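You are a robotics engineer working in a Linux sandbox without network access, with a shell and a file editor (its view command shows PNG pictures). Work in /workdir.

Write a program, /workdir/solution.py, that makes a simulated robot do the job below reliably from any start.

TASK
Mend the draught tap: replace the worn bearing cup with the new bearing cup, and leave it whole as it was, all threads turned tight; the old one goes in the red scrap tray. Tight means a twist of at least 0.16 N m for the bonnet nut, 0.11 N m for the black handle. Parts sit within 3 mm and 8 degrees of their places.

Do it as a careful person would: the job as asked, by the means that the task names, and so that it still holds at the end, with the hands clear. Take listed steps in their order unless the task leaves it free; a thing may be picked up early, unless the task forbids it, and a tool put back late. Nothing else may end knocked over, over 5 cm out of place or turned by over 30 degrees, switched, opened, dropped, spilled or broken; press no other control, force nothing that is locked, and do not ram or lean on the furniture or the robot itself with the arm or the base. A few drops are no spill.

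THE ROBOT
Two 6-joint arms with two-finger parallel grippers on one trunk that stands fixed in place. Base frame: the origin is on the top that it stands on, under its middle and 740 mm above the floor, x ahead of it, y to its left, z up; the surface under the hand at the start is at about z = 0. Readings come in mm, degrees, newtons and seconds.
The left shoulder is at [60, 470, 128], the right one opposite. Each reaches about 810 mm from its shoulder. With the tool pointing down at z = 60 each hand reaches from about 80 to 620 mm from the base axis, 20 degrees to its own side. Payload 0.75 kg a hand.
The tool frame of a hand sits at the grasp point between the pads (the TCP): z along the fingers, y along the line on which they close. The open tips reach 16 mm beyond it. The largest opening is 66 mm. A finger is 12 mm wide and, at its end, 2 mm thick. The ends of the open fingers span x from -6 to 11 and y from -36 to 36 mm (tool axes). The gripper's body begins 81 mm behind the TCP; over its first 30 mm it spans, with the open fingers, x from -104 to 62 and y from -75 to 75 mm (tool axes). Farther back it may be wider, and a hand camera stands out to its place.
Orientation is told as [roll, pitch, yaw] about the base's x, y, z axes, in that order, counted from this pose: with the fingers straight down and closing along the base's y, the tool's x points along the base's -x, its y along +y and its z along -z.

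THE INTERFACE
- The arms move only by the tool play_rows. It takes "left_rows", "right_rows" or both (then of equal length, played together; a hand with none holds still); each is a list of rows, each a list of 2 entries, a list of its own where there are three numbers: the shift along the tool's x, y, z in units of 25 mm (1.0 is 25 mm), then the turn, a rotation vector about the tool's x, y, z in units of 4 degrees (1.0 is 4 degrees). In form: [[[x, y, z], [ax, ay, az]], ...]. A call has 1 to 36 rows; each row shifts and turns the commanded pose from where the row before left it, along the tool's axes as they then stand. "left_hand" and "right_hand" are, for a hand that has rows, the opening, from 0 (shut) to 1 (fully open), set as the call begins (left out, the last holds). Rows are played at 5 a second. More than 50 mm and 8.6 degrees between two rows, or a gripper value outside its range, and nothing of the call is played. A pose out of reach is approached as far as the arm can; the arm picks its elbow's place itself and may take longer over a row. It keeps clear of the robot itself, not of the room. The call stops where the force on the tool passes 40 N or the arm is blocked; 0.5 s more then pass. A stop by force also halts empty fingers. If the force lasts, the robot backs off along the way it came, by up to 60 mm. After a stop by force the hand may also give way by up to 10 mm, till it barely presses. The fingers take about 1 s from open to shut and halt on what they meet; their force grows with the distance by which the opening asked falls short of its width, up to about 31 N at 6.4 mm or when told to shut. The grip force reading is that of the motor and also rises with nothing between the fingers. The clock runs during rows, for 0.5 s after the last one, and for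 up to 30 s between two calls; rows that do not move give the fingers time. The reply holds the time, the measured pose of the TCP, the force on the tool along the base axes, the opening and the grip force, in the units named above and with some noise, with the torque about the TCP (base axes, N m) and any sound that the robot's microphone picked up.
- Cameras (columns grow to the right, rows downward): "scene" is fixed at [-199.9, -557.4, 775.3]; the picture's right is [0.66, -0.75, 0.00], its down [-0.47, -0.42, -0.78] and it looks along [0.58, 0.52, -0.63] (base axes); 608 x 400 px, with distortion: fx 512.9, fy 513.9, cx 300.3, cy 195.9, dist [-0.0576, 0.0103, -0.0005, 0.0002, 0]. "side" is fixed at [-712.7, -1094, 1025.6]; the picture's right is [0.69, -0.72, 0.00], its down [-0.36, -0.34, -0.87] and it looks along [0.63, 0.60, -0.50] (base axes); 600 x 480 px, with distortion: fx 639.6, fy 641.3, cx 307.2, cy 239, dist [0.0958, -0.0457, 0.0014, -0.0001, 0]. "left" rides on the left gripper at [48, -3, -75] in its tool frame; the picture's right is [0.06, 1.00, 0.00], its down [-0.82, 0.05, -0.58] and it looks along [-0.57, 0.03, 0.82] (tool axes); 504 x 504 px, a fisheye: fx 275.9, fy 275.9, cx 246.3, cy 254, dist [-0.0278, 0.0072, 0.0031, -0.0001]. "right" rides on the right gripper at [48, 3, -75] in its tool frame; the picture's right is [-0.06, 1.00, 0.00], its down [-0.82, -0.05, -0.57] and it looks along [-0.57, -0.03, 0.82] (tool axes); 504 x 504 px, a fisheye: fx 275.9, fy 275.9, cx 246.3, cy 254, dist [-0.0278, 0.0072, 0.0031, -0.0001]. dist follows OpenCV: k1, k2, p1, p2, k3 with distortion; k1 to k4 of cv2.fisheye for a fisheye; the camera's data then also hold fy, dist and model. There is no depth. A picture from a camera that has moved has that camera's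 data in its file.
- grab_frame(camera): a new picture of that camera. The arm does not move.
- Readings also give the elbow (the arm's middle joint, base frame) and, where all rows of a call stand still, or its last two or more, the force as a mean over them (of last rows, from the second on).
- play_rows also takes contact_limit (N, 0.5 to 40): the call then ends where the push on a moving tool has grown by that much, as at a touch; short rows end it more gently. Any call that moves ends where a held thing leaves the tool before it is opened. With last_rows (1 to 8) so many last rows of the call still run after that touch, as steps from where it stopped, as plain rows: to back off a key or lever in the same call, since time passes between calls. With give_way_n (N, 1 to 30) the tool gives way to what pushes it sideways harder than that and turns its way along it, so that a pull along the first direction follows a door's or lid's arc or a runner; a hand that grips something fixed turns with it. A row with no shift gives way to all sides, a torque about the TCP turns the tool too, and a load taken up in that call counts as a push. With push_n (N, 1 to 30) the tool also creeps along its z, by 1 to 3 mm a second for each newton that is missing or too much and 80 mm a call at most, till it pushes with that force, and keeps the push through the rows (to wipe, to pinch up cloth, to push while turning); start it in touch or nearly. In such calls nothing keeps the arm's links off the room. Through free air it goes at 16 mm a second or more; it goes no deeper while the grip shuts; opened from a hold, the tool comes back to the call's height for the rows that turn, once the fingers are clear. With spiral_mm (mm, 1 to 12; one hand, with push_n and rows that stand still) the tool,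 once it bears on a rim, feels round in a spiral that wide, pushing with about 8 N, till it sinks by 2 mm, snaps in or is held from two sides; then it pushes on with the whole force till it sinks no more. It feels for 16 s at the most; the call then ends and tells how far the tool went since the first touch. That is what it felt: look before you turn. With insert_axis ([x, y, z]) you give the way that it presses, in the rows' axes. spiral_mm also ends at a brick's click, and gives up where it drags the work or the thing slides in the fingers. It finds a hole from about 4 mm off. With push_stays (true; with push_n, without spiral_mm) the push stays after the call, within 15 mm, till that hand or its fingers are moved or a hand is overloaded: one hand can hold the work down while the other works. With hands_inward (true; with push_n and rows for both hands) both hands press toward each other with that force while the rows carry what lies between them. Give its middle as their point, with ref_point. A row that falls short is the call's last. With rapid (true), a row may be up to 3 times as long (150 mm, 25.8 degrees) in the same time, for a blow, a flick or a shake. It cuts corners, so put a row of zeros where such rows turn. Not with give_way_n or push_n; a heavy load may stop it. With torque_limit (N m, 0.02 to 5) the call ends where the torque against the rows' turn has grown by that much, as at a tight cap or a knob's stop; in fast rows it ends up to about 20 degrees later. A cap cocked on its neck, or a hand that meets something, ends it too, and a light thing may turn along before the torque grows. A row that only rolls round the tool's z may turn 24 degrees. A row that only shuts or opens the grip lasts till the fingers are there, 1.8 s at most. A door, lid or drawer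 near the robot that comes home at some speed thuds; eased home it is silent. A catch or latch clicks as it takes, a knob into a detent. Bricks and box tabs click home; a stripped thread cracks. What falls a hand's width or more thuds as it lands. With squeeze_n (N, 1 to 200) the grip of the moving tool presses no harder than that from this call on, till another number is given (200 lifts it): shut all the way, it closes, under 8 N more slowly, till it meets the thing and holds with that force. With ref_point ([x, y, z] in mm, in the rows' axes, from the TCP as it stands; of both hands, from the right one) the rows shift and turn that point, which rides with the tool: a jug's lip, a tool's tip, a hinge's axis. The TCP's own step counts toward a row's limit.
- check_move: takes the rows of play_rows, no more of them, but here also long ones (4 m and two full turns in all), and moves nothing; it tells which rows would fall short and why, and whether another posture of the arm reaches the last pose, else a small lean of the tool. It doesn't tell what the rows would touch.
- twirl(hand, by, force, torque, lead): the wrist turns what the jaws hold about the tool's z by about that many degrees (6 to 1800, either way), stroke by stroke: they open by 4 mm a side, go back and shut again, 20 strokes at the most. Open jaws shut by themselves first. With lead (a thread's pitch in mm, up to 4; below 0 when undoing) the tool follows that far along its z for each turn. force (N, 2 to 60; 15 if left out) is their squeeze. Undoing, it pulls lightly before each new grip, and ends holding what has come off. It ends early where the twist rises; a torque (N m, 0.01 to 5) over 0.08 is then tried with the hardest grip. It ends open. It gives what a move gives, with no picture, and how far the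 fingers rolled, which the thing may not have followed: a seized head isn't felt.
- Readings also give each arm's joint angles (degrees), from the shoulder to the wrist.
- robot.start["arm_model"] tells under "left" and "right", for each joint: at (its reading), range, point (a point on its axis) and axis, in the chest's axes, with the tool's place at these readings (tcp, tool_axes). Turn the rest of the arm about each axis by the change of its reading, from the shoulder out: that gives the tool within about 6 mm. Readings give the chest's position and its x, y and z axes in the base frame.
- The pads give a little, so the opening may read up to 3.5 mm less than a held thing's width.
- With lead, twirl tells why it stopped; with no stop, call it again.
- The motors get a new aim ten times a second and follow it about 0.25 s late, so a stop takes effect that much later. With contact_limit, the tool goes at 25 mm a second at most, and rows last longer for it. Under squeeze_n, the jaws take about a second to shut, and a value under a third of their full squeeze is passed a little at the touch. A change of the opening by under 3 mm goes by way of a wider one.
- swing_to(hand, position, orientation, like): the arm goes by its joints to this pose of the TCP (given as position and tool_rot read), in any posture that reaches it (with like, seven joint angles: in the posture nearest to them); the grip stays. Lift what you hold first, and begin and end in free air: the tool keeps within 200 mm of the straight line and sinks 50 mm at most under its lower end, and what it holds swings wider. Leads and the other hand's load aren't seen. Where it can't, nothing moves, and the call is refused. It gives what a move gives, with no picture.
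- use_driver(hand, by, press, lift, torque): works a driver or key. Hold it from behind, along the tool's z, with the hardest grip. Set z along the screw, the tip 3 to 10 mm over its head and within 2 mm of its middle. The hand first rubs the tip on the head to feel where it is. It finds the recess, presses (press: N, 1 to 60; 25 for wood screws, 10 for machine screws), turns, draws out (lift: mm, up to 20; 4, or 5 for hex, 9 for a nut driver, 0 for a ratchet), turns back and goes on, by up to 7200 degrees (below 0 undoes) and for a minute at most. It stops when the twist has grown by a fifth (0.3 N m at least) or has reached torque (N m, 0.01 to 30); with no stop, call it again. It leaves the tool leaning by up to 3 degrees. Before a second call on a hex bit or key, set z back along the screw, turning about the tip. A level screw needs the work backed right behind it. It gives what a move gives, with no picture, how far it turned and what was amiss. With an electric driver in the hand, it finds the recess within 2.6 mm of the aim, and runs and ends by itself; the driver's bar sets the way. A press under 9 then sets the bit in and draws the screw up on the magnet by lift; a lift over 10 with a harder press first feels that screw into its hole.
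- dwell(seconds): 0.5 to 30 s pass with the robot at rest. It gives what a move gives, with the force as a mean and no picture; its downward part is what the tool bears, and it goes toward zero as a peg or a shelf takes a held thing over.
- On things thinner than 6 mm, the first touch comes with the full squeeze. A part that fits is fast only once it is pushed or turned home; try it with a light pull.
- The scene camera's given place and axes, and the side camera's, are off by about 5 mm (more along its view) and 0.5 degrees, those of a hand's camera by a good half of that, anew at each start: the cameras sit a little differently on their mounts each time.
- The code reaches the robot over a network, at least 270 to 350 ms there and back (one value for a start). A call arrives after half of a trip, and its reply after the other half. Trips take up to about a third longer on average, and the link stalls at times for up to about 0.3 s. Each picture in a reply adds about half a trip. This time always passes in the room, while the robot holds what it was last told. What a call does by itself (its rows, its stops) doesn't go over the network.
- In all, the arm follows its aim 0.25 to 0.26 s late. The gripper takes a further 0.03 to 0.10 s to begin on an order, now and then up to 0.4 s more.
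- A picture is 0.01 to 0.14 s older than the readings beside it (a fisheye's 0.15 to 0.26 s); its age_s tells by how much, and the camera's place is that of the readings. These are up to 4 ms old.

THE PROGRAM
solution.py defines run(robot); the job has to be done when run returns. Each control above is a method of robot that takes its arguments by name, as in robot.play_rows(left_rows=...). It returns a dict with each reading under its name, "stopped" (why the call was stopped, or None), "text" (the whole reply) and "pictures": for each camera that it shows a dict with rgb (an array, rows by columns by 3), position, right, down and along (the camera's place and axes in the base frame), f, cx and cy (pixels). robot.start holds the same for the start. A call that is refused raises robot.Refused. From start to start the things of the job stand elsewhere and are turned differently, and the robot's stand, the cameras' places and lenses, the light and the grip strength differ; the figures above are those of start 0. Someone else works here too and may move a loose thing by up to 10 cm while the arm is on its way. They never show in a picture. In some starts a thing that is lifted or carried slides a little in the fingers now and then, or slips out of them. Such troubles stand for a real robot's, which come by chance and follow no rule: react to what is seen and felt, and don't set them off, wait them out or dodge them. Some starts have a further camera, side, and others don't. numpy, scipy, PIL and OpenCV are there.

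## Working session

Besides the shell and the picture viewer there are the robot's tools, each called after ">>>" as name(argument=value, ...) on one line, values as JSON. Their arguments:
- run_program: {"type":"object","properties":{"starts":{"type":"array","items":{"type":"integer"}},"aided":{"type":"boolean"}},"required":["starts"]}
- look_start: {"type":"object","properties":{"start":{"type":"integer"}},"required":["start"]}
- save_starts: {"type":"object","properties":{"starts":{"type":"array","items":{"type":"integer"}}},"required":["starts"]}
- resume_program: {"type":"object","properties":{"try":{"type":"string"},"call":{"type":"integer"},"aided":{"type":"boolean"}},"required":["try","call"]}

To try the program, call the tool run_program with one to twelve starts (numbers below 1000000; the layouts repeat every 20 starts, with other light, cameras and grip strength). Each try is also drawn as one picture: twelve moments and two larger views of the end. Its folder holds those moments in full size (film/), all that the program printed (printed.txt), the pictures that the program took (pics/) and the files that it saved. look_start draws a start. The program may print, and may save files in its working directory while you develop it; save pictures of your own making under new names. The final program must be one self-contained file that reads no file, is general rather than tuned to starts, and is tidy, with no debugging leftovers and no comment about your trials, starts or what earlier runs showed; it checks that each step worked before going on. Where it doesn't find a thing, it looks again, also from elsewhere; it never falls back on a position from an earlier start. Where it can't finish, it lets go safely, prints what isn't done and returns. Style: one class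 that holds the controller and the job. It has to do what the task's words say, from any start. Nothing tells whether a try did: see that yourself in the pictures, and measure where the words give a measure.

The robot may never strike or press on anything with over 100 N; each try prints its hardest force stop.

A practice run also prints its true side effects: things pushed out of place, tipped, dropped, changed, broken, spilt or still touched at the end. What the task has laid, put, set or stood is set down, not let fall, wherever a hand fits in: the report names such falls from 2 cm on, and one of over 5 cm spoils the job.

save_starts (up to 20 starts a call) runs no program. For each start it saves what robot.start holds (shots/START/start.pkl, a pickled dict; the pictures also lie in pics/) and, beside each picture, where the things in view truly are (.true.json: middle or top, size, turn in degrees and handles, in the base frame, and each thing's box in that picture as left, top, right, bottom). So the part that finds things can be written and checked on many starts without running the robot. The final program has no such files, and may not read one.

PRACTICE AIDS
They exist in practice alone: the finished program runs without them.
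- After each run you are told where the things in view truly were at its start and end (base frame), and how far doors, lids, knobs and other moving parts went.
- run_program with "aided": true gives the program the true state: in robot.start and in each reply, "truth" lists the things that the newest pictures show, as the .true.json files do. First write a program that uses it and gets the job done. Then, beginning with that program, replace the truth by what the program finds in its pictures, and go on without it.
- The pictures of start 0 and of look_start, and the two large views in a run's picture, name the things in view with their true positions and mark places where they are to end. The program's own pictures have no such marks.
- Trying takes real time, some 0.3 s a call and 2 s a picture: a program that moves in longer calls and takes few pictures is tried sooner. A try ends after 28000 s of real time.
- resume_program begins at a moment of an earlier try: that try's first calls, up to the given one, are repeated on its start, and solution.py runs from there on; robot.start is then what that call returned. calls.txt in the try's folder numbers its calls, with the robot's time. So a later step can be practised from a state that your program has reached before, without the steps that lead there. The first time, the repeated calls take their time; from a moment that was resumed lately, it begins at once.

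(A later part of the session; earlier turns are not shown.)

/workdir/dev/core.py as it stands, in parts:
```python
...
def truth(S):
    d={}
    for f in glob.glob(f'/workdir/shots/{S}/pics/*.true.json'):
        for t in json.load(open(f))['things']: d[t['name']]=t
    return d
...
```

```bash
cd /workdir; cat src/20_cam.py src/25_parts.py
```

```text
# ---------------------------------------------------------------- pictures

def make_view(picture):
    """A picture with its lens and pose; colours are divided by that of the green table."""
    rgb = picture["rgb"].astype(np.float32) + 2
    pixels = rgb[::4, ::4].reshape(-1, 3)
    pixels = pixels[(pixels[:, 1] > 35) & (pixels[:, 1] < 254)]
    greenness = pixels[:, 1] / (pixels[:, 0] + pixels[:, 2])
    table = np.median(pixels[greenness > np.percentile(greenness, 75)], 0)
    colour = rgb / table
    axes = square_up(np.transpose([picture["right"], picture["down"], picture["along"]]))
    return SimpleNamespace(
        colour=colour, white=257 / table, pose=frame(axes, picture["position"]),
        focal=np.array([picture["f"], picture.get("fy", picture["f"])]),
        centre=np.array([picture["cx"], picture["cy"]]),
        dist=np.array(picture.get("dist", np.zeros(5)), float), fisheye=picture.get("model") == "fisheye")


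def is_table(colour):
    red, green, blue = np.moveaxis(colour, -1, 0)
    return (np.abs(red / green - 1) < 0.14) & (np.abs(blue / green - 1) < 0.1) & (green > 0.3)


def lens_scale(view, angle):
    return 1 + sum(k * angle ** (2 * n + 2) for n, k in enumerate(view.dist[:4]))


def project(view, points, pose=None):
    pose = view.pose if pose is None else pose
    local = (np.asarray(points, float) - pose[:3, 3]) @ pose[:3, :3]
    if view.fisheye:
        radius = np.linalg.norm(local[..., :2], axis=-1, keepdims=True) + 1e-9
        angle = np.minimum(np.arctan2(radius, local[..., 2:]), 1.6)
        flat = local[..., :2] / radius * angle * lens_scale(view, angle)
    else:
        flat = np.clip(local[..., :2] / np.maximum(local[..., 2:], 1), -1.5, 1.5)
        square = (flat ** 2).sum(-1, keepdims=True)
        flat = flat * (1 + view.dist[0] * square + view.dist[1] * square ** 2)
    return flat * view.focal + view.centre


def rays(view, pixels):
    seen = (np.asarray(pixels, float) - view.centre) / view.focal
    size = np.linalg.norm(seen, axis=-1, keepdims=True) + 1e-9
    true = size
    for _ in range(6):
        true = size / (lens_scale(view, true) if view.fisheye
                       else 1 + view.dist[0] * true ** 2 + view.dist[1] * true ** 4)
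    angle = true if view.fisheye else np.arctan(true)
    return np.concatenate([seen / size * np.sin(angle), np.cos(angle)], -1) @ view.pose[:3, :3].T


def on_level(view, pixels, height):
    direction = rays(view, pixels)
    return view.pose[:3, 3] + direction * (height - view.pose[2, 3]) / np.minimum(direction[..., 2:], -1e-3)


def in_picture(view, pixels, margin=6):
    height, width = view.colour.shape[:2]
    inside = (pixels > margin).all(-1) & (pixels < [width - 1 - margin, height - 1 - margin]).all(-1)
    return inside & (np.linalg.norm(pixels - view.centre, axis=-1) < (285 - margin if view.fisheye else 1e4))


def sample(image, pixels):
    if image.ndim == 3:
        return np.stack([sample(image[..., k], pixels) for k in range(image.shape[2])], -1)
    return ndimage.map_coordinates(image, [pixels[..., 1], pixels[..., 0]], order=1, mode="nearest")


def outline_normals(view, points, tangents, inner, pose=None):
    """Pixels of outline points and the picture's normals there, pointing away from the inner points."""
    pixels = project(view, points, pose)
    along = unit(project(view, points + 0.1 * tangents, pose) - pixels)
    normals = np.stack([along[:, 1], -along[:, 0]], 1)
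    return pixels, normals * np.sign(((pixels - project(view, inner, pose)) * normals).sum(1, keepdims=True))


def find_edges(image, pixels, normals, reach):
    """Along each normal, the place within reach where the image rises most steeply, and that slope."""
    step, pad = 0.25, 6
    offsets = np.arange(-reach - pad * step, reach + pad * step + 1e-6, step)
    profiles = sample(image, pixels[:, None] + normals[:, None] * offsets[:, None])
    slopes = ndimage.gaussian_filter1d(profiles, 0.6 / step, axis=1, order=1, mode="nearest") / step
    if slopes.ndim == 3:
        slopes = np.linalg.norm(slopes, axis=-1)
    best, index = slopes[:, pad:-pad].argmax(1) + pad, np.arange(len(pixels))
    before, peak, after = (slopes[index, best + k] for k in (-1, 0, 1))
    found = offsets[best] + step * np.clip(0.5 * (before - after) / (before - 2 * peak + after - 1e-9), -1, 1)
    return pixels + normals * found[:, None], peak * ((peak >= before) & (peak >= after))


def bright_spot(image, pixel, radius):
    """The middle of the bright spot near a pixel, and how far it stands out."""
    grid = np.mgrid[-1:1:25j, -1:1:25j].reshape(2, -1).T
    grid = grid[np.linalg.norm(grid, axis=1) <= 1]
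    rim = np.linalg.norm(grid, axis=1) > 0.8
    for _ in range(5):
        values = sample(image, pixel + radius * grid)
        ground = np.median(values[rim])
        contrast = np.percentile(values, 95) - ground
        weights = np.clip((values - ground) / (contrast + 1e-6) - 0.15, 0, 0.4) + 1e-9
        pixel = pixel + radius * weights @ grid / weights.sum()
    return pixel, contrast if np.percentile(values[rim], 85) - ground < 0.5 * contrast else 0


# ---------------------------------------------------------------- the fingers and the stand as landmarks

def finger_outline(opening):
    """Points on the outline of both fingers as the hand's camera sees it, with tangents and inner points."""
    points, tangents = [], []
    for side in (-1, 1):
        face = side * opening / 2
        for start, direction, steps in (
                ([-0.93, face, TIP], [-0.167, 0, -1], np.linspace(3, 50, 12)),
                ([-0.93, face, TIP], [1, 0, 0], np.linspace(2, 7.8, 6)),
                ([8.81, face + side * 1.69, TIP], [0.263, side * 0.207, -1], np.linspace(3, 35, 12))):
            points += [np.add(start, np.multiply(direction, s)) for s in steps]
            tangents += [direction] * len(steps)
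    points = np.array(points)
    inner = np.c_[np.full(len(points), 5.0), np.sign(points[:, 1]) * opening / 2, np.minimum(points[:, 2], 8)]
    return points, np.array(tangents, float), inner


def fit_mount(arm, views):
    """Learn where the camera sits on the hand from the outline of the open fingers in some pictures."""
    lens = views[0]
    shade = np.log(np.max([view.colour[..., 1] for view in views], 0) + 0.25)
    points, tangents, inner = finger_outline(FULL_OPENING)
    pixels, normals = outline_normals(lens, points, tangents, inner, arm.camera)
    shifts = np.mgrid[-7:7.1:0.7, -6:6.1:0.75, -11:11.1:1.0].reshape(3, -1).T
    trials, smooth = project(lens, points - shifts[:, None], arm.camera), ndimage.gaussian_filter(shade, 1)
    contrast = np.clip(sample(smooth, trials + 2.5 * normals) - sample(smooth, trials - 2.5 * normals), -1, 0.7)
    mount, prior = np.r_[0, 0, 0, shifts[contrast.sum(1).argmax()]], arm.covariance[MOUNT, MOUNT]
    for reach in (4, 2, 1.5):
        pixels, normals = outline_normals(lens, points, tangents, inner, nudged(arm.camera, mount))
        found, slopes = find_edges(np.exp(shade / 2), pixels, normals, reach)
        good = slopes > 0.05

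        def misses(change):
            return ((project(lens, points, nudged(arm.camera, change)) - found) * normals).sum(1)[good] / 0.4
        mount, posterior = robust_fit(misses, mount, PLAY_SPREAD / 10, arm.errors[MOUNT], np.linalg.inv(prior), reach)
    if (np.abs(misses(mount)) < 1.5).sum() < 0.7 * len(points):
        return False
    learn(arm, np.eye(len(arm.errors))[MOUNT], prior, mount - arm.errors[MOUNT], posterior)
    return True


def stand_marks(view, pose, reach):
    """Screws and edges of the stand near their expected pixels: points, pixels, normals and weights."""
    green, marks = view.colour[..., 1], []
    for screw in SCREWS:
        pixel = project(view, screw, pose)
        if in_picture(view, pixel, 10):
            found, contrast = bright_spot(green, pixel, 6.5 * view.focal[0] / np.linalg.norm(screw - pose[:3, 3]))
            if contrast > 0.25 and np.linalg.norm(found - pixel) < reach + 1:
                marks += [(screw, found, normal, 1 / 0.3) for normal in np.eye(2)]
    points, outward = rectangle(*PLATE, 8)
    points[((pose[:3, 3] - points) * outward).sum(1) > 0, 2] = 0
    pixels, normals = outline_normals(view, points, np.cross(outward, UP), points - outward, pose)
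    found, slopes = find_edges(green, pixels, normals, reach)
    inside = sample(view.colour, found - 3.5 * normals)
    good = (in_picture(view, pixels) & (slopes > 0.05) & is_table(sample(view.colour, found + 3 * normals))
            & ~is_table(inside) & (inside[:, 1] > 0.17))
    marks += [(p, f, n, 1 / 0.6) for p, f, n in zip(points[good], found[good], normals[good])]
    return [np.array(column) for column in zip(*marks)] if marks else None


def fit_stand(view, prior, start=np.zeros(6), reaches=(6, 3, 2)):
    """The change of the view's pose that lays the stand over its picture, or None where too little shows."""
    change = start
    for reach in reaches:
        marks = stand_marks(view, nudged(view.pose, change), reach)
        if marks is None:
            return None
        points, found, normals, weights = marks

        def misses(trial):
            return ((project(view, points, nudged(view.pose, trial)) - found) * normals).sum(1) * weights
        change, posterior = robust_fit(misses, change, PLAY_SPREAD / 10, 0, np.linalg.inv(prior), reach / 2)
    agree = np.abs(misses(change)) < 1.5
    if agree.sum() < 16 or agree.mean() < 0.6:
        return None
    return SimpleNamespace(change=change, posterior=posterior, support=int(agree.sum()))


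def locate(arm, view, start=None):
    """Set the view's pose on the bench from the arm's model and, where the stand shows, learn from it."""
    view.pose = true_camera(arm, view.joints, arm.errors)
    slope = jacobian(lambda errors: difference(true_camera(arm, view.joints, errors), view.pose),
                     arm.errors, ERROR_SPREAD / 100)
    prior = slope @ arm.covariance @ slope.T + np.diag(PLAY_SPREAD ** 2)
    fit = fit_stand(view, prior, np.zeros(6) if start is None else difference(start, view.pose))
    if fit is not None:
        learn(arm, slope, prior, fit.change, fit.posterior)
        view.pose = nudged(view.pose, fit.change)
    view.tool = view.pose @ np.linalg.inv(nudged(arm.camera, arm.errors[MOUNT]))
    return fit


def tap_likeness(view, pose):
    """How well the handle and the back plate show where they would stand, and not at the other end."""
    angles = np.linspace(0, 2 * np.pi, 8, endpoint=False)
    handle = np.array([[7 * np.cos(a), 7 * np.sin(a), z] for a in angles for z in range(160, 211, 10)])
    back = np.array([[62, y, z] for y in range(-22, 23, 11) for z in range(60, 90, 7)], float)
    pixels = project(view, np.vstack([handle, back]), pose)
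    colour = sample(view.colour, pixels)
    return np.mean(in_picture(view, pixels) * np.where(is_table(colour), -2, colour[:, 1] < 0.8))


def find_tap(view):
    """Search a picture, posed in the base frame, for the stand. Gives the base's and the camera's bench poses."""
    grey = view.colour.min(2)
    spots = ndimage.gaussian_filter(grey, 1.2) - ndimage.gaussian_filter(grey, 3.5)
    rows, columns = np.nonzero((spots == ndimage.maximum_filter(spots, 7)) & (spots > 0.05))
    pixels = np.c_[columns, rows].astype(float)
    angles = np.linspace(0, 2 * np.pi, 12, endpoint=False)
    places = on_level(view, pixels, PLATE[4])
    around = sample(view.colour, project(view, places[:, None] + 7.5 * np.c_[np.cos(angles), np.sin(angles), 0 * angles]))
    plain = (~is_table(around) & (np.abs(around[..., 0] / around[..., 2] - 1) < 0.25)).mean(1) > 0.7
    keep = plain & (np.linalg.norm(places[:, :2] - [300, 0], axis=1) < 450) & (around[..., 1].std(1) < 0.15)
    order = np.argsort(-spots[rows, columns][keep])[:30]
    pixels, places = pixels[keep][order], places[keep][order]
    guesses = {}
    for (i, j), (a, b) in itertools.product(itertools.permutations(range(len(places)), 2), ((0, 1), (1, 2), (2, 3), (3, 0))):
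        seen, true = places[j] - places[i], SCREWS[b] - SCREWS[a]
        if abs(np.linalg.norm(seen) / np.linalg.norm(true) - 1) > 0.13:
            continue
        turn = rotation(UP * (np.arctan2(true[1], true[0]) - np.arctan2(seen[1], seen[0])))
        bench = frame(turn, (SCREWS[a] + SCREWS[b] - turn @ (places[i] + places[j])) / 2)
        distances = np.linalg.norm(apply(bench, places)[:, None] - SCREWS, axis=2)
        pairs = tuple((k, distances[:, k].argmin()) for k in range(4) if distances[:, k].min() < 14)
        if len(pairs) >= 3:
            guesses[pairs] = bench
    prior, best = np.diag(np.r_[np.radians([3, 3, 6]), 25, 25, 6] ** 2), None
    for pairs, bench in guesses.items():
        screws, spots_used = map(list, zip(*pairs))
        trial = SimpleNamespace(**{**vars(view), "pose": bench @ view.pose})
        change, _ = robust_fit(
            lambda c: (project(trial, SCREWS[screws], nudged(trial.pose, c)) - pixels[spots_used]).ravel(),
            np.zeros(6), PLAY_SPREAD / 10, 0, np.linalg.inv(prior), 10)
        fit = fit_stand(trial, prior, change, (4, 2))
        if fit is not None and fit.support >= 28:
            pose = nudged(trial.pose, fit.change)
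            likeness = tap_likeness(view, pose)
            if likeness > 0.3 and (best is None or likeness + fit.support / 50 > best[0]):
                best = (likeness + fit.support / 50, bench, pose)
    return best and best[1:]



# ---------------------------------------------------------------- the parts

def circle(radius, height, angles):
    return np.stack([radius * np.cos(angles), radius * np.sin(angles), height + 0 * angles], -1)


def has_tint(colour, tint):
    red, green, blue = np.moveaxis(colour, -1, 0)
    return np.all([(low < value) & (value < high)
                   for value, (low, high) in zip((red / green, blue / green, green), tint)], 0)


def rim_points(part, pose, eye):
    """Points on the rims that show from the eye, and their tangents, in the part's own frame."""
    x, y, _ = apply(np.linalg.inv(pose), eye)
    points = []
    for radius, height, bearing, half in part.rims:
        if bearing == 0 and height < part.height:
            half = min(half, np.degrees(np.arccos(min(1, 1.3 * part.radius / np.hypot(x, y)))))
        angles = np.arctan2(y, x) + np.radians(bearing + np.linspace(-half, half, int(half * radius / 30)))
        points += list(circle(radius, height, angles))
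    return np.array(points), np.cross(UP, points)


def fit_part(view, part, pose, spread, trials, shown=None):
    """Lay the part's rims over the picture's edges: first the best of some trial changes of its pose, then
    a fit within the spread. Gives the new pose and the share of the rims that lie on an edge."""
    points, tangents = rim_points(part, pose, view.pose[:3, 3])
    if shown is not None:
        visible = shown(apply(pose, points))
        points, tangents = points[visible], tangents[visible]

    def outline(change):
        placed = nudged(pose, change)
        return outline_normals(view, apply(placed, points), tangents @ placed[:3, :3].T, apply(placed, points * UP))
    _, normals = outline(np.zeros(6))
    arms = points @ pose[:3, :3].T
    tried = project(view, pose[:3, 3] + arms + np.cross(trials[:, None, :3], arms) + trials[:, None, 3:])
    steps = np.linalg.norm(sample(view.colour, tried + 1.3 * normals) - sample(view.colour, tried - 1.3 * normals), axis=-1)
    change = trials[(np.sqrt(np.minimum(steps, 0.6)).mean(1) - 0.003 * ((trials / spread) ** 2).sum(1)).argmax()]
    for reach in (2, 1.5):
        pixels, normals = outline(change)
        found, slopes = find_edges(view.colour, pixels, normals, reach)
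        good = (slopes > 0.035) & in_picture(view, pixels)

        def misses(trial):
            return ((project(view, apply(nudged(pose, trial), points)) - found) * normals).sum(1)[good] / 0.6
        change, _ = robust_fit(misses, change, PLAY_SPREAD / 10, 0, np.diag(spread ** -2.0), 1)
    return nudged(pose, change), (np.abs(misses(change)) < 1.3).sum() / len(points)


def fit_upright(view, part, foot, reach=3.0):
    """Where an upright part's foot is, near a guess at the right height, and the fit's support."""
    shifts = np.mgrid[-1:1:15j, -1:1:15j].reshape(2, -1).T * reach
    spread = np.r_[0.003, 0.003, 0.003, reach, reach, 0.3]
    pose, support = fit_part(view, part, frame(origin=foot), spread, np.pad(shifts, ((0, 0), (3, 1))))
    return pose[:3, 3], support


def fit_held(view, part, expected, opening):
    """A held part's pose in the tool's frame, near the expected one, and the fit's support."""
    own = SimpleNamespace(**{**vars(view), "pose": np.linalg.inv(view.tool) @ view.pose})
    tilt, ahead, along = np.mgrid[-0.18:0.18:7j, -5:5:21j, -6:6:13j].reshape(3, -1)
    lever = -expected[2, 3]
    trials = np.c_[0 * tilt, tilt, 0 * tilt, ahead - tilt * lever, 0 * tilt, along]
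    spread = np.r_[0.01, 0.06, 0.003, 2 + 0.04 * abs(lever), 0.4, 2]
    return fit_part(own, part, expected, spread, trials, lambda points: np.abs(points[:, 1]) < 0.44 * opening)


def spot_part(view, part, near, reach, level=0.0):
    """The likeliest foot of the part, standing upright within reach of a point, and a score up to 1."""
    tinted = has_tint(view.colour, part.tint)
    if part is NEW_CUP or part is NUT:
        tinted |= (view.colour > 0.95 * view.white).sum(2) >= 2
    ground = is_table(view.colour) if level == 0 else ~tinted
    rows, columns = np.nonzero(ndimage.binary_closing(tinted, iterations=2 + int(part.bore)))
    tops = on_level(view, np.c_[columns, rows], level + part.height)
    feet = np.unique(np.round(tops[np.linalg.norm(tops[:, :2] - near[:2], axis=1) < reach, :2] / 2), axis=0) * 2
    if len(feet) == 0:
        return None, 0
    feet = np.c_[feet, np.full(len(feet), level)]
    around = np.linspace(0, 2 * np.pi, 14, endpoint=False)
    away = np.arctan2(*(feet - view.pose[:3, 3]).T[1::-1])[:, None]
    half = np.linspace(-1.5, 1.5, 7)

    def share(mask, offsets):
        pixels = project(view, feet[:, None] + offsets)
        return (sample(mask.astype(np.float32), pixels) * in_picture(view, pixels, 2)).mean(1)
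    face = share(tinted, circle(part.bore + 0.55 * (0.85 * part.radius - part.bore), part.height, around))
    beyond = share(ground, circle(part.radius + 5, part.height, away + half))
    before = share(ground, circle(part.radius + 5, 0, away + np.pi + half))
    scores = face ** 2 * (0.25 + 0.75 * beyond) * (0.25 + 0.75 * before)
    best = scores > scores.max() - 0.04
    best &= np.linalg.norm(feet - feet[scores.argmax()], axis=1) < 8
    return feet[best].mean(0), scores.max()
```

```bash
cd /workdir; cat src/30_arm.py dev/hooks.py dev/build.sh dev/core.py
```

```text
class TapMender:
    """The controller of both arms, and the job."""

    def __init__(self, robot):
        self.robot = robot
        self.arms = {hand: make_arm(robot.start, hand) for hand in HANDS}
        self.note(robot.start)
        for arm in self.arms.values():
            arm.aim, arm.droop, arm.drag = arm.read, np.zeros(6), np.zeros(6)
            mounted = make_view(robot.start["pictures"][arm.name]).pose @ np.linalg.inv(arm.camera)
            arm.camera_offset = mounted[:3, 3] - arm.read[:3, 3]

    # ------------------------------------------------------------ readings and motion

    def note(self, reply):
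        for arm in self.arms.values():
            if arm.name + "_position" in reply:
                turn = Rotation.from_euler("xyz", reply[arm.name + "_tool_rot"], degrees=True).as_matrix()
                arm.read = frame(turn @ FINGERS_DOWN, reply[arm.name + "_position"])
                coarse = np.radians(np.array(reply[arm.name + "_joint angles"])[JOINTS])
                fine = inverse(arm, arm.read, coarse)
                arm.joints = coarse if fine is None else fine
                arm.opening = reply[arm.name + "_opening"]

    def call(self, control, **arguments):
        reply = getattr(self.robot, control)(**arguments)
        self.note(reply)
        return reply

    def tool(self, arm):
        """Where the tool truly is on the bench."""
        return true_tool(arm, arm.joints, arm.errors)

    def aim_for(self, arm, pose):
        joints = joints_for(arm, pose, arm.joints)
        if joints is None:
            raise Unfinished("a pose is out of reach")
        return forward(arm, joints)[0]

    def play(self, arm, aims, opening=None, **options):
        """Play one row for each aim; the reply of the last call made."""
        rows, previous = [], arm.aim
        for aim in aims:
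            step = np.linalg.inv(previous) @ aim
            rows.append([(step[:3, 3] / 25).tolist(), (np.degrees(rotvec(step[:3, :3])) / 4).tolist()])
            previous = aim
        if opening is not None:
            options[arm.name + "_hand"] = float(np.clip(opening / FULL_OPENING, 0, 1))
        for first in range(0, len(rows), 36):
            reply = self.call("play_rows", **{arm.name + "_rows": rows[first:first + 36]}, **options)
            if reply["stopped"]:
                break
        arm.aim = arm.read if reply["stopped"] or "push_n" in options else previous
        return reply

    def move(self, arm, *poses, pace=40, settle=False, **options):
        """Go through bench poses in straight lines, pace mm a row at most."""
        aims = [arm.aim]
        for pose in poses:
            aims += line(aims[-1], self.aim_for(arm, pose), pace)
        return self.play(arm, aims[1:] + (shrinking_spiral(arm, aims[-1]) if settle else []), **options)

    def settle_at(self, arm, pose, within=0.6, tries=4, **options):
        """Come to rest at a bench pose, correcting the aim by what the readings still miss."""
        goal = self.aim_for(arm, pose)
        for _ in range(tries):
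            aim = nudged(goal, arm.droop)
            reply = self.play(arm, line(arm.aim, aim, 20) + shrinking_spiral(arm, aim), **options)
            miss = difference(goal, arm.read)
            if reply["stopped"]:
                break
            arm.droop = arm.droop + miss * [0.7, 0.7, 0.7, 1, 1, 1]
            if np.linalg.norm(miss[3:] * [1, 1, 0.5]) < within:
                break
        return miss

    def lower_to(self, arm, pose, heights=(20, 10, 4, 0), **options):
        """Come down on a bench pose from above in steps, each of which corrects what the one before missed."""
        self.settle_at(arm, nudged(pose, np.r_[0, 0, 0, UP * heights[0]]), **options)
        offset = arm.droop + arm.drag
        for step, height in enumerate(heights[1:]):
            goal = self.aim_for(arm, nudged(pose, np.r_[0, 0, 0, UP * height]))
            self.play(arm, line(arm.aim, nudged(goal, offset), 5))
            miss = difference(goal, arm.read)
            offset = offset + miss * [0.3, 0.3, 0.3, 0.8, 0.8, 0.6]
            if step == 1:
                arm.drag = offset - arm.droop
        return miss

    def look(self, arm):
        view = self.hand_view(arm, self.call("grab_frame", camera=arm.name)["pictures"][arm.name])
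        view.fit = locate(arm, view)
        return view

    def hand_view(self, arm, picture):
        view = make_view(picture)
        read = nudged(view.pose @ np.linalg.inv(arm.camera), np.r_[0, 0, 0, -arm.camera_offset])
        fine = inverse(arm, read, arm.joints)
        view.joints = arm.joints if fine is None else fine
        return view


import pickle, time, os
np.set_printoptions(linewidth=200, suppress=True, precision=2)


class Dev(TapMender):
    ncall = 0
    verbose = True

    def call(self, control, **a):
        r = TapMender.call(self, control, **a)
        self.ncall += 1
        self.last = r
        if 'truth' in r:
            self.__dict__.setdefault('T', {}).update({t['name']: t for t in r['truth']})
        if control != 'grab_frame':
            self.t = r['t']
            if control != 'play_rows' or r['stopped'] or 'push_n' in a or 'torque_limit' in a:
                extra = [l for l in r['text'].split('\n') if not l.startswith(('left_', 'right_', 'chest', 't:'))]
                print(f'  [{self.ncall} t={r["t"]}]', control, {k: v for k, v in a.items() if 'rows' not in k}, '|', ' '.join(extra)[:400])
        return r

    def look(self, arm, tag=None):
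        r = self.call("grab_frame", camera=arm.name)
        pic = r["pictures"][arm.name]
        view = self.hand_view(arm, pic)
        view.fit = locate(arm, view)
        name = f'v{self.ncall:03d}' + (f'_{tag}' if tag else '')
        cv2.imwrite(name + '.png', pic['rgb'][:, :, ::-1])
        pickle.dump(dict(pic={k: v for k, v in pic.items() if k != 'rgb'}, pose=view.pose, tool=view.tool, joints=view.joints, hand=arm.name,
                         opening=arm.opening, errors=arm.errors, bench=arm.bench, truth=r.get('truth')), open(name + '.pkl', 'wb'))
        return view

    def settle_at(self, arm, pose, *a, **k):
        n = self.ncall
        m = TapMender.settle_at(self, arm, pose, *a, **k)
        print(f'  settle {pose[:3,3].round(1)} n={self.ncall-n} miss', m * [57, 57, 57, 1, 1, 1], 'droop', arm.droop * [57, 57, 57, 1, 1, 1])
        return m

    def lower_to(self, arm, pose, *a, **k):
        m = TapMender.lower_to(self, arm, pose, *a, **k)
        print(f'  lower {pose[:3,3].round(1)} miss', m * [57, 57, 57, 1, 1, 1], 'drag', arm.drag * [57, 57, 57, 1, 1, 1])
        return m

    def keep(self, tag):
        pickle.dump({k: v for k, v in self.__dict__.items() if k not in ('robot', 'last')}, open(f'state_{tag}.pkl', 'wb'))
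        print('STATE', tag, 'call', self.ncall)

    @classmethod
    def load(cls, robot, path):
        s = cls.__new__(cls)
        s.__dict__.update(pickle.load(open(path, 'rb')))
        s.robot = robot
        for a in s.arms.values(): a.__dict__.setdefault('droop', np.zeros(6)); a.__dict__.setdefault('drag', np.zeros(6))
        before = {h: a.read for h, a in s.arms.items()}
        s.note(robot.start)
        for h, a in s.arms.items():
            d = difference(a.read, before[h])
            if np.abs(d[3:]).max() > 2: print('DIVERGED', h, d[3:]); a.aim = a.read
        return s

    def show(self, arm, tag=''):
        T = self.tool(arm); l = self.last; h = arm.name
        e = Rotation.from_matrix(T[:3, :3] @ FINGERS_DOWN).as_euler('xyz', degrees=True)
        print(f'{self.ncall} {tag}', T[:3, 3].round(1), e.round(1), 'aim-read', difference(arm.aim, arm.read)[3:].round(1), 'F', l.get(h + '_force'), 'Tz', (l.get(h + '_torque') or [0, 0, 0])[2], 'open', arm.opening, l.get(h + '_finger_force'), 'q6', round(np.degrees(arm.joints[5])))

    def calibrate(self):
        st = self.robot.start
        T = {t['name']: t for t in st['truth']}
        tap = np.array(T['black handle']['centre'][:2])
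        h = min(HANDS, key=lambda h: np.linalg.norm(tap - self.arms[h].points[1][:2]))
        arm = self.work = self.arms[h]; other = self.arms['left' if h == 'right' else 'right']; sg = arm.side
        self.move(other, upright([260, -sg * 330, 280], 0))
        views = []
        for dp, yaw in (((-30, 60, 260), 0), ((-20, 40, 250), -60), ((-20, 40, 250), -120)):
            self.play(arm, line(arm.aim, upright([tap[0] + dp[0], tap[1] + sg * dp[1], dp[2]], sg * yaw), 40) + [upright([tap[0] + dp[0], tap[1] + sg * dp[1], dp[2]], sg * yaw)])
            views.append(self.hand_view(arm, self.call("grab_frame", camera=h)["pictures"][h]))
        print('mount', fit_mount(arm, views))
        arm.bench, p = find_tap(views[0])
        for k, v in enumerate(views): locate(arm, v, p if k == 0 else None)
        for dp, yaw in (((-100, 100, 200), -45), ((-110, 110, 60), -45), ((-130, 0, 150), 0), ((-100, 100, 230), -45), ((0, 130, 130), -90), ((0, 120, 240), -90)):
            P = upright([dp[0], sg * dp[1], dp[2]], sg * yaw)
            self.move(arm, P, P); self.look(arm, 'cal')
        return arm


def roll(s, arm, deg, rise=0.0, rate=23.9, **kw):
    n = int(np.ceil(abs(deg) / rate - 1e-9)); a = arm.aim
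    aims = [a @ frame(rotation([0, 0, -np.radians(deg) * (k + 1) / n]), [0, 0, -rise * (k + 1) / n]) for k in range(n)]
    return s.play(arm, aims, **kw)

def shift(s, arm, d, pace=10, hold=0, **kw):
    e = nudged(arm.aim, np.r_[0, 0, 0, d])
    return s.play(arm, line(arm.aim, e, pace) + [e] * hold, **kw)
#!/bin/bash
cd /workdir; cat src/*.py dev/hooks.py dev/$1 > solution.py; python3 -c "import ast;ast.parse(open('solution.py').read())"
import glob,pickle,json,os
for f in sorted(glob.glob('/workdir/src/[0-2]*.py')): exec(compile(open(f).read(),f,'exec'))
np.set_printoptions(linewidth=200,suppress=True,precision=2)
def rpy(v): return Rotation.from_euler('xyz',v,degrees=True).as_matrix()@FINGERS_DOWN
def hview(arm,st,pic):
    h=arm.name; v0=make_view(st['pictures'][h]); off=(v0.pose@np.linalg.inv(arm.camera))[:3,3]-st[h+'_position']
    v=make_view(pic); T=v.pose@np.linalg.inv(arm.camera); T[:3,3]-=off; v.joints=inverse(arm,T,arm.joints); v.rgb=pic['rgb']; return v
def save(f,rgb): cv2.imwrite(f,np.ascontiguousarray(rgb[:,:,::-1]))
def truth(S):
    d={}
    for f in glob.glob(f'/workdir/shots/{S}/pics/*.true.json'):
        for t in json.load(open(f))['things']: d[t['name']]=t
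    return d
def lv(f):
    """load a dev view"""
    f=f if f.startswith('/') else '/workdir/runs/'+f
    f=f[:-4] if f.endswith(('.png','.pkl')) else f
    d=pickle.load(open(f+'.pkl','rb')); rgb=cv2.imread(f+'.png')[:,:,::-1]
    v=make_view(dict(d['pic'],rgb=rgb)); v.pose=d['pose']; v.tool=d['tool']; v.rgb=rgb; v.opening=d['opening']; v.name=f.split('/')[-2][:3]+'/'+f.split('/')[-1]
    v.truth={t['name']:t for t in (d['truth'] or [])}; v.d=d
    return v
def overlay(v,centre,half,curves=(),pts=(),size=500,gamma=0.7):
    c=np.round(centre).astype(int); S=size/(2*half)
    M=np.array([[S,0,-(c[0]-half)*S],[0,S,-(c[1]-half)*S]],float)
    im=cv2.warpAffine((255*(v.rgb/255.)**gamma).astype(np.uint8),M,(size,size),flags=cv2.INTER_CUBIC)
    for cv_ in curves:
        p=(cv_-(c-half))*S
        for q in p: cv2.circle(im,tuple(np.round(q).astype(int).tolist()),1,(0,255,255),-1)
    for ps in pts:
        for q in (ps-(c-half))*S: cv2.circle(im,tuple(np.round(q).astype(int).tolist()),1,(255,0,255),-1)
    im=np.ascontiguousarray(im[::-1,::-1]); cv2.putText(im,v.name,(3,14),0,0.5,(255,255,0),1); return im
def sheet(ims,cols=3,f='/workdir/dev/a.png'):
    ims=list(ims)
    while len(ims)%cols: ims.append(ims[0]*0)
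    save(f,np.vstack([np.hstack(ims[i:i+cols]) for i in range(0,len(ims),cols)]))
```

```bash
cd /workdir; cat dev/x2.py dev/q3.py dev/mos.py; ls runs/*/ | head -150; cat shots/0/pics/*scene*.true.json | head -120
```

```text
def tpos(s, name): return np.array(s.T[name]['centre']) - [345, 70, 0]

def fetch(s, arm, name, z, op):
    p = tpos(s, name)
    s.move(arm, upright([0, 0, 190], 0), upright([p[0], p[1], 190], 0), upright([p[0], p[1], z + 60], 0), opening=op); s.look(arm, 'above')
    p = tpos(s, name)
    s.lower_to(arm, upright([p[0], p[1], z], 0)); s.look(arm, 'around'); zz = s.tool(arm)[2, 3]
    s.play(arm, [arm.aim], opening=0); s.show(arm, 'shut')
    s.move(arm, upright([p[0], p[1], 150 + zz + 25], 0), upright([-20, 0, 150 + zz + 25], 0)); s.look(arm, 'held'); print(s.T[name], s.tool(arm)[:3, 3])
    return zz

def put(s, arm, name, foot, seat):
    s.lower_to(arm, upright([0, 0, 150 + foot + 2], 0))
    r = shift(s, arm, [0, 0, seat - 150 - 14], pace=4, contact_limit=6); s.show(arm, 'down'); s.look(arm, 'down'); print(s.T[name], 'foot', s.tool(arm)[2, 3] - foot)



def yaw(P): return np.degrees(np.arctan2(-P[1, 0], -P[0, 0]))
def probe(s, arm, name, step, n, look=2):
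    for k in range(n):
        roll(s, arm, step)
        r = s.play(arm, [arm.aim] * 2)
        o = ''
        if k % look == look - 1: s.call('grab_frame', camera=arm.name); o = s.T[name]['yaw']
        print(f'aim {yaw(arm.aim):.1f} read {yaw(arm.read):.1f} Tz', r[arm.name + '_torque'][2], 'op', arm.opening, o, [l for l in r['text'].split('\n') if 'sound' in l or 'heard' in l])



def run_down(s, arm, name, op, first=False):
    for st in range(8):
        if st or not first:
            s.play(arm, [arm.aim], opening=op)
            roll(s, arm, 165 - np.degrees(arm.joints[5]))
            s.play(arm, [arm.aim], opening=0)
        n = 165 + np.degrees(arm.joints[5])
        r = roll(s, arm, -n, rise=-1.5 * n / 360, rate=12, torque_limit=0.08); s.show(arm, 'roll')
        s.call('grab_frame', camera=arm.name); print(s.T[name])
        if r['stopped']: break
    if np.degrees(arm.joints[5]) < -80:
        s.play(arm, [arm.aim], opening=op); roll(s, arm, 100); s.play(arm, [arm.aim], opening=0)


def tr(s, arm):
    o = {}
    for cam in (arm.name, 'scene'):
        r = s.call('grab_frame', camera=cam)
        o.update({t['name']: (t['centre'], t['yaw'], t['tilt']) for t in r['truth'] if t['name'] in ('ball lever', 'black handle', 'brass collar')})
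    print(o)

def run(robot):
    s = Dev.load(robot, '/workdir/runs/017_start0/state_handle_near.pkl'); arm = s.work; h = arm.name
    tr(s, arm)
    probe(s, arm, "black handle", -4, 3, 1); tr(s, arm)
    s.play(arm, [arm.aim], opening=40); tr(s, arm)
    s.play(arm, [arm.aim], opening=0)
    probe(s, arm, "black handle", 3, 16); tr(s, arm)
    probe(s, arm, "black handle", -4, 18); tr(s, arm)
    s.play(arm, [arm.aim], opening=40); tr(s, arm)
from core import *
import time
PARTS=[NEW_CUP,WORN_CUP,WASHER,NUT,COLLAR,HANDLE]
fs=sorted(glob.glob('/workdir/runs/0[01]*/v*.pkl'))
res={p.name:[] for p in PARTS}
for f in fs:
    v=lv(f)
    for P in PARTS:
        t=v.truth.get(P.name)
        if not t or t['foot_top_z'][0]>0.5 or t['tilt']>0: continue
        c=np.array(t['centre'])-[345,70,0]; c[2]=0; px=project(v,c+[0,0,P.height/2]); d=np.linalg.norm(c-v.pose[:3,3])
        if not in_picture(v,px,25) or d>330: continue
        t0=time.time(); foot,sc=spot_part(v,P,c,130)
        if foot is None: print(v.name,P.name,'none',px.round(),round(d)); continue
        e0=(foot-c)[:2]
        f2,sup=fit_upright(v,P,foot)
        print(v.name,P.name,px.round(),'d',round(d),'score %.2f'%sc,e0.round(1),(f2-c).round(1),'sup %.2f'%sup,'%.2fs'%(time.time()-t0))
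import sys,cv2,numpy as np
# mos.py out cols scale rot files...
out,cols,sc,rot=sys.argv[1],int(sys.argv[2]),float(sys.argv[3]),int(sys.argv[4])
ims=[]
for f in sys.argv[5:]:
    crop=None
    if '@' in f: f,c=f.split('@'); crop=list(map(int,c.split(',')))
    im=cv2.imread(f)
    if crop: im=im[crop[1]:crop[3],crop[0]:crop[2]]
    if rot: im=im[::-1,::-1]
    im=cv2.resize(im,None,fx=sc,fy=sc,interpolation=cv2.INTER_CUBIC if sc>1 else cv2.INTER_AREA)
    im=np.ascontiguousarray(im)
    cv2.putText(im,f.split('/')[-1][:-4],(3,14),0,0.5,(0,255,255),1)
    ims.append(im)
H=max(i.shape[0] for i in ims);W=max(i.shape[1] for i in ims)
rows=(len(ims)+cols-1)//cols
M=np.zeros((rows*H,cols*W,3),np.uint8)
for k,i in enumerate(ims): M[k//cols*H:k//cols*H+i.shape[0],k%cols*W:k%cols*W+i.shape[1]]=i
cv2.imwrite(out,M)
runs/002_start0/:
calls.txt
film
film.png
leaf0.pkl
leaf0.png
leaf1.pkl
leaf1.png
leaf2.pkl
leaf2.png
leaf3.pkl
leaf3.png
leaf4.pkl
leaf4.png
leaf5.pkl
leaf5.png
peg0.pkl
peg0.png
peg1.pkl
peg1.png
pics
printed.txt
scene.pkl
scene.png
solution.py
tap0.pkl
tap0.png
tap1.pkl
tap1.png
tap2.pkl
tap2.png
tap3.pkl
tap3.png

runs/003_start0/:
a0.pkl
a0.png
calls.txt
film
film.png
pics
printed.txt
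r0.pkl
r0.png
r1.pkl
r1.png
r10.pkl
r10.png
r11.pkl
r11.png
r2.pkl
r2.png
r3.pkl
r3.png
r4.pkl
r4.png
r5.pkl
r5.png
r6.pkl
r6.png
r7.pkl
r7.png
r8.pkl
r8.png
r9.pkl
r9.png
solution.py

runs/004_start0/:
c00.pkl
c01.pkl
c02.pkl
c03.pkl
c04.pkl
c05.pkl
c06.pkl
c07.pkl
c08.pkl
c09.pkl
c10.pkl
c11.pkl
c12.pkl
c13.pkl
c14.pkl
c15.pkl
c16.pkl
c17.pkl
c18.pkl
c19.pkl
c20.pkl
c21.pkl
calls.txt
film
film.png
pics
printed.txt
solution.py

runs/004_start5/:
c00.pkl
c01.pkl
c02.pkl
c03.pkl
c04.pkl
c05.pkl
c06.pkl
c07.pkl
c08.pkl
c09.pkl
c10.pkl
c11.pkl
c12.pkl
c13.pkl
c14.pkl
c15.pkl
c16.pkl
c17.pkl
c18.pkl
c19.pkl
c20.pkl
c21.pkl
calls.txt
film
film.png
pics
printed.txt
solution.py

runs/005_start0/:
calls.txt
film
film.png
pics
printed.txt
solution.py
state_above.pkl
state_at.pkl
state_tw1.pkl
v009_cal.pkl
v009_cal.png
v011_cal.pkl
v011_cal.png
v013_cal.pkl
v013_cal.png
v015_cal.pkl
v015_cal.png
v017_cal.pkl
v017_cal.png
v019_cal.pkl
v019_cal.png
{"time_s": 0.0, "things": [{"name": "new bearing cup", "centre": [401.0, -24.0, 9.0], "size": [18.0, 18.0, 17.0], "yaw": 54.0, "tilt": 0, "foot_top_z": [0.0, 17.0], "box": [292, 231, 299, 242]}, {"name": "brass collar", "centre": [345.0, 70.0, 130.0], "size": [20.0, 20.0, 12.0], "yaw": -90.0, "tilt": 0, "foot_top_z": [124.0, 136.0], "box": [238, 184, 248, 191]}, {"name": "bonnet nut", "centre": [345.0, 70.0, 109.0], "size": [34.0, 34.0, 31.0], "yaw": -90.0, "tilt": 0, "foot_top_z": [93.0, 124.0], "box": [236, 185, 253, 204]}, {"name": "black handle", "centre": [345.0, 70.0, 174.0], "size": [26.0, 26.0, 75.0], "yaw": -90.0, "tilt": 0, "foot_top_z": [137.0, 212.0], "box": [234, 149, 248, 187]}, {"name": "tap scrap", "top": [208.0, -101.0, 4.0], "size": [114.0, 84.0], "yaw": 129.0}, {"name": "red scrap tray", "centre": [208.0, -101.0, 14.0],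 "size": [120.0, 90.0, 28.0], "yaw": 129.0, "tilt": 0, "foot_top_z": [0.0, 28.0], "box": [222, 283, 291, 332]}, {"name": "peg board", "centre": [345.0, 320.0, 16.0], "size": [200.0, 150.0, 31.0], "yaw": -90.0, "tilt": 0, "foot_top_z": [0.0, 31.0], "box": [125, 151, 226, 219]}, {"name": "leaflet", "centre": [595.0, -271.0, 133.0], "size": [420.0, 193.0, 265.0], "yaw": -100.0, "tilt": 0, "foot_top_z": [0.0, 265.0], "box": [359, 89, 593, 333]}]}
```

View /workdir/start0/pics/000_scene.png

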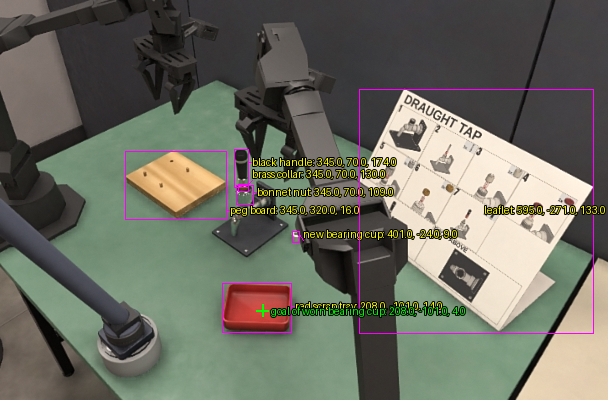

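View /workdir/dev/scenes.png

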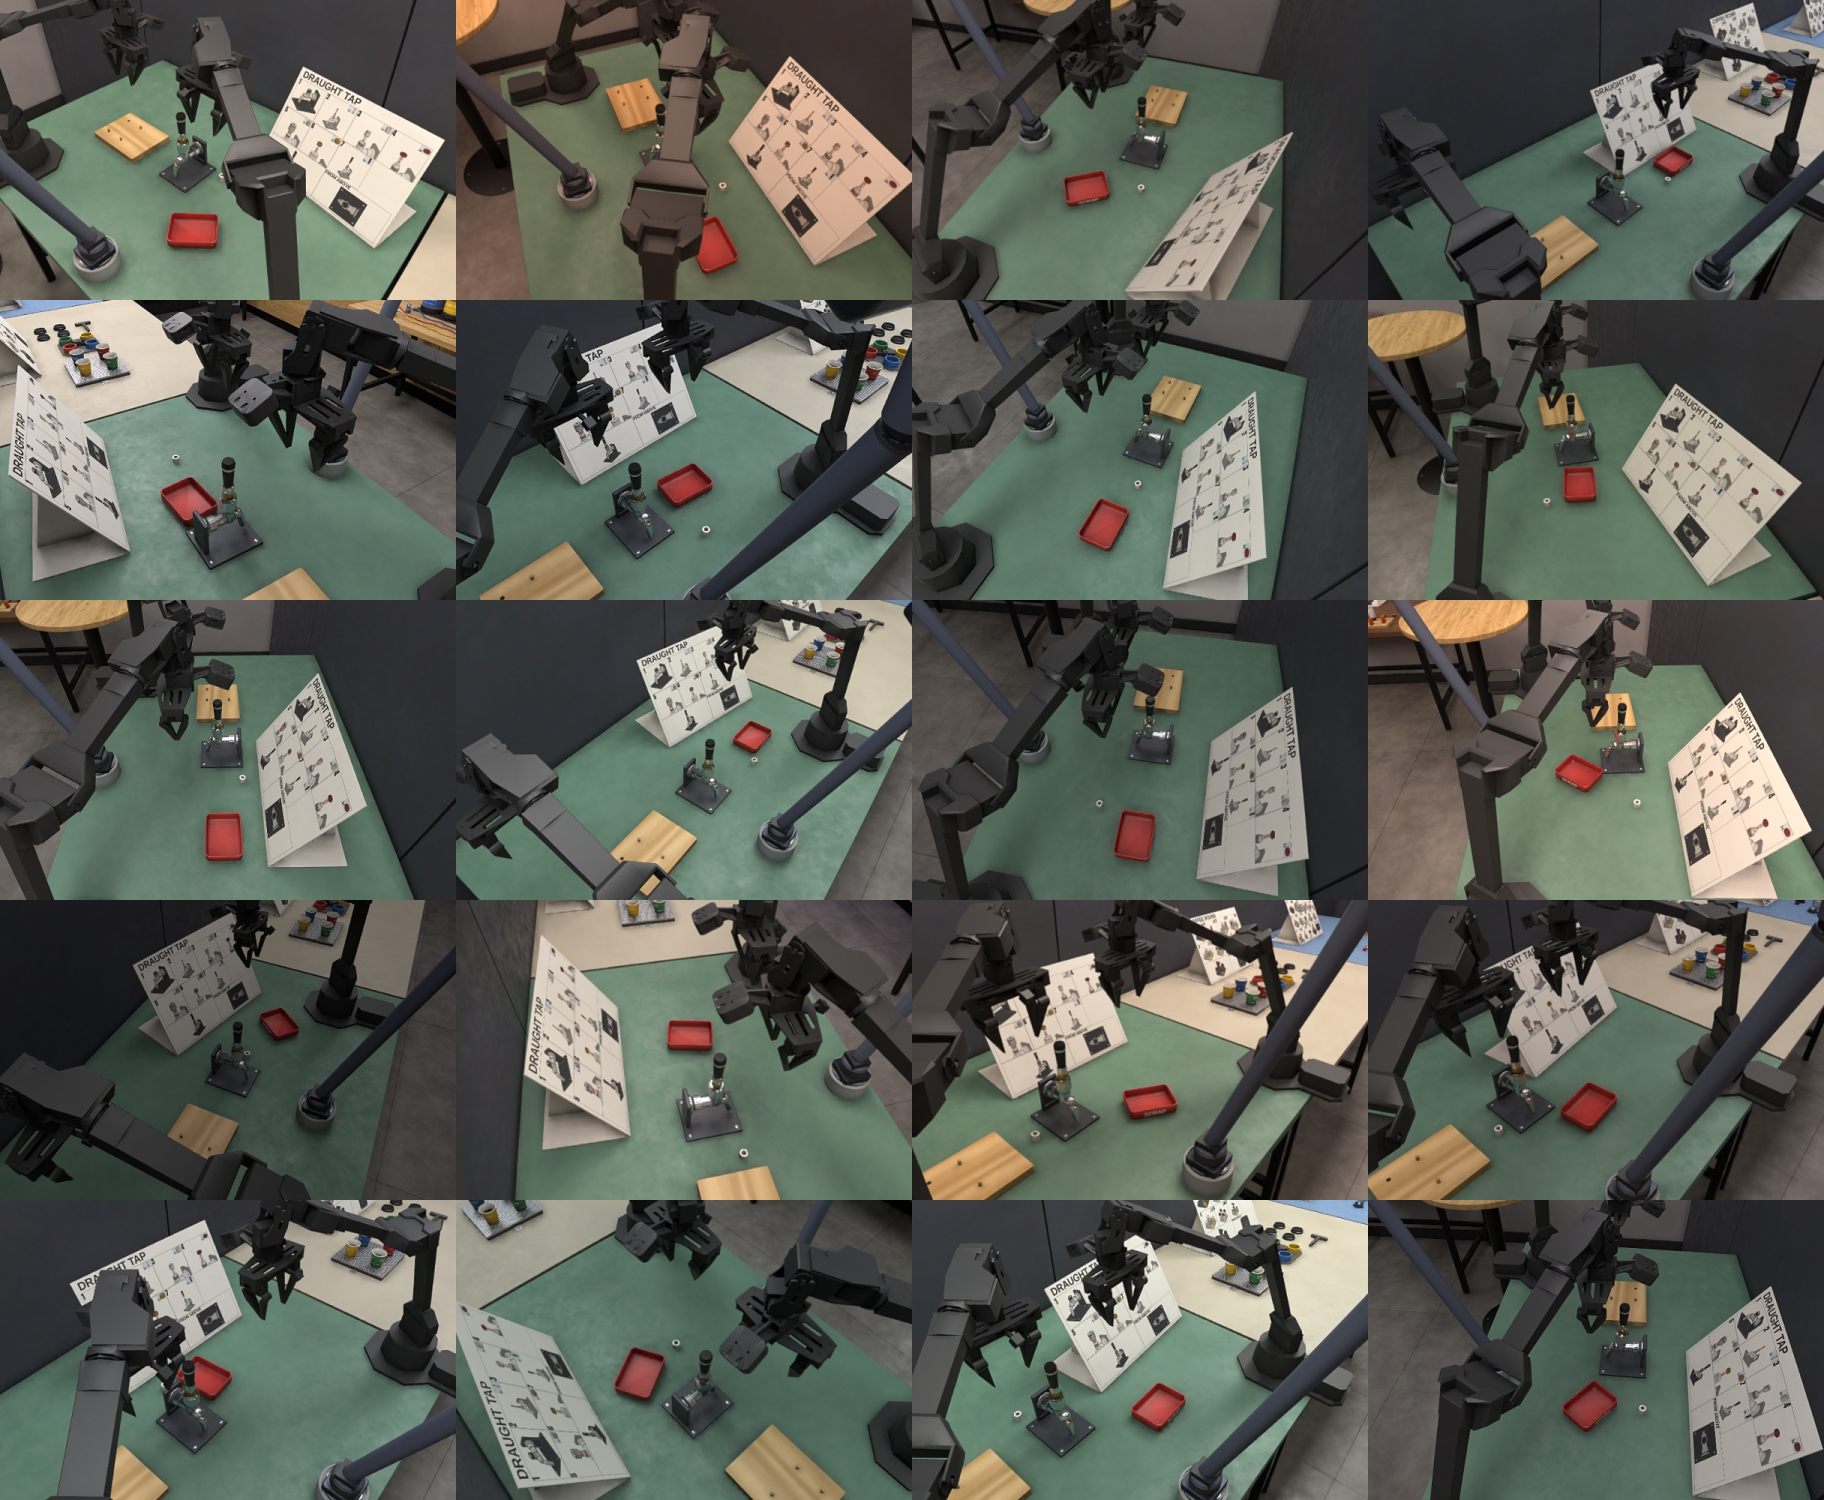

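```bash
cd /workdir; ls runs/0{05,06,07,08,09,10,11,12,13,14,15,16,17,18}_start0/v*.png | sed 's/runs\///; s/_start0\// /' | awk '{a[$1]=a[$1]" "$2} END{for(k in a) print k, a[k]}' | sed 's/.png//g' | sort; cd dev; python3 - <<'E'
from core import *
for S in range(20):
    T=truth(S); L=T['leaflet']
    print(S, T['black handle']['centre'][:2], 'leaf',L['centre'][:2],L['yaw'],'tray',T['red scrap tray']['centre'][:2],T['red scrap tray']['yaw'],'cup',T['new bearing cup']['centre'][:2] if 'new bearing cup' in T else None, 'peg',T['peg board']['centre'][:2] if 'peg board' in T else None)
E
```

```text
005  v009_cal v011_cal v013_cal v015_cal v017_cal v019_cal v021_above v023_at v025_tw
006  v031_st v041_st
007  v048_st v055_st v062_st v065_up v067_side
008  v069_over v071_down v074_left v077_stem v079_stem v081_stem v084_shut v086_pull
009  v086_shut v088_pull v090_up v092_over v094_down v097_left v102_nut v107_nut v111_st v118_st v125_st v132_st
010  v135_up v137_over v139_down v142_left v144_bare v146_bare v148_bare v150_bare v152_bare v154_bare
011  v151_shut v153_up v158_tr v166_tr v173_tr v179_tr v182_over v184_down v187_left v189_cup v192_cup v195_cup v197_shut v199_up v204_tr v212_tr v220_tr v225_tr v233_tr v238_tr
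012  v207_down v209_let v211_above v217_around v220_held v229_down v231_let v233_above v239_around v242_held v250_down v260_x
013  v264_above v271_around v274_held v281_down v286_x v291_x v296_x v301_x
017  v349_above v357_around v360_held v369_down v371_let v373_above v381_around v384_held v393_down
0 [345.0, 70.0] leaf [595.0, -271.0] -100.0 tray [208.0, -101.0] 129.0 cup [401.0, -24.0] peg [345.0, 320.0]
1 [245.0, 20.0] leaf [549.0, -196.0] -89.0 tray [255.0, -270.0] -90.0 cup [357.0, -129.0] peg [245.0, 270.0]
2 [345.0, 70.0] leaf [605.0, -188.0] -108.0 tray [247.0, -130.0] 34.0 cup [393.0, -75.0] peg [345.0, 320.0]
3 [345.0, -30.0] leaf [519.0, -348.0] -91.0 tray [355.0, -320.0] -90.0 cup [310.0, -230.0] peg [345.0, 220.0]
4 [345.0, 70.0] leaf [603.0, -216.0] -99.0 tray [375.0, -56.0] -84.0 cup [333.0, -218.0] peg [345.0, 320.0]
5 [245.0, -30.0] leaf [560.0, -202.0] -88.0 tray [275.0, -191.0] 84.0 cup [141.0, -136.0] peg [245.0, 220.0]
6 [345.0, 70.0] leaf [597.0, -78.0] -77.0 tray [355.0, -220.0] -90.0 cup [381.0, -69.0] peg [345.0, 320.0]
7 [345.0, 70.0] leaf [607.0, -235.0] -80.0 tray [335.0, -89.0] 80.0 cup [235.0, -132.0] peg [345.0, 320.0]
8 [345.0, 70.0] leaf [559.0, -90.0] -91.0 tray [355.0, -220.0] -90.0 cup [414.0, -35.0] peg [345.0, 320.0]
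9 [245.0, -30.0] leaf [507.0, -341.0] -101.0 tray [255.0, -320.0] -90.0 cup [196.0, -228.0] peg [245.0, 220.0]
10 [345.0, 70.0] leaf [623.0, -92.0] -92.0 tray [355.0, -220.0] -90.0 cup [245.0, -148.0] peg [345.0, 320.0]
11 [345.0, 20.0] leaf [574.0, -218.0] -95.0 tray [221.0, -40.0] -38.0 cup [377.0, -157.0] peg [345.0, 270.0]
12 [245.0, -30.0] leaf [474.0, -260.0] -106.0 tray [206.0, -290.0] 140.0 cup [249.0, -122.0] peg [245.0, 220.0]
13 [345.0, 20.0] leaf [628.0, -177.0] -92.0 tray [344.0, -223.0] -14.0 cup [308.0, 131.0] peg [345.0, 270.0]
14 [345.0, 70.0] leaf [595.0, -99.0] -92.0 tray [231.0, -100.0] -123.0 cup [348.0, 161.0] peg [345.0, 320.0]
15 [345.0, -30.0] leaf [528.0, -318.0] -82.0 tray [223.0, -132.0] 97.0 cup [331.0, 54.0] peg [345.0, 220.0]
16 [345.0, 70.0] leaf [617.0, -103.0] -93.0 tray [419.0, -44.0] 7.0 cup [479.0, 39.0] peg [345.0, 320.0]
17 [345.0, 70.0] leaf [635.0, -124.0] -99.0 tray [407.0, -76.0] 29.0 cup [285.0, -84.0] peg [345.0, 320.0]
18 [345.0, 70.0] leaf [478.0, -273.0] -84.0 tray [212.0, -127.0] -87.0 cup [459.0, 118.0] peg [345.0, 320.0]
19 [345.0, 70.0] leaf [625.0, -90.0] -92.0 tray [277.0, -96.0] 51.0 cup [410.0, -90.0] peg [345.0, 320.0]ls: cannot access 'runs/014_start0/v*.png': No such file or directory
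ls: cannot access 'runs/015_start0/v*.png': No such file or directory
ls: cannot access 'runs/016_start0/v*.png': No such file or directory
ls: cannot access 'runs/018_start0/v*.png': No such file or directory
```

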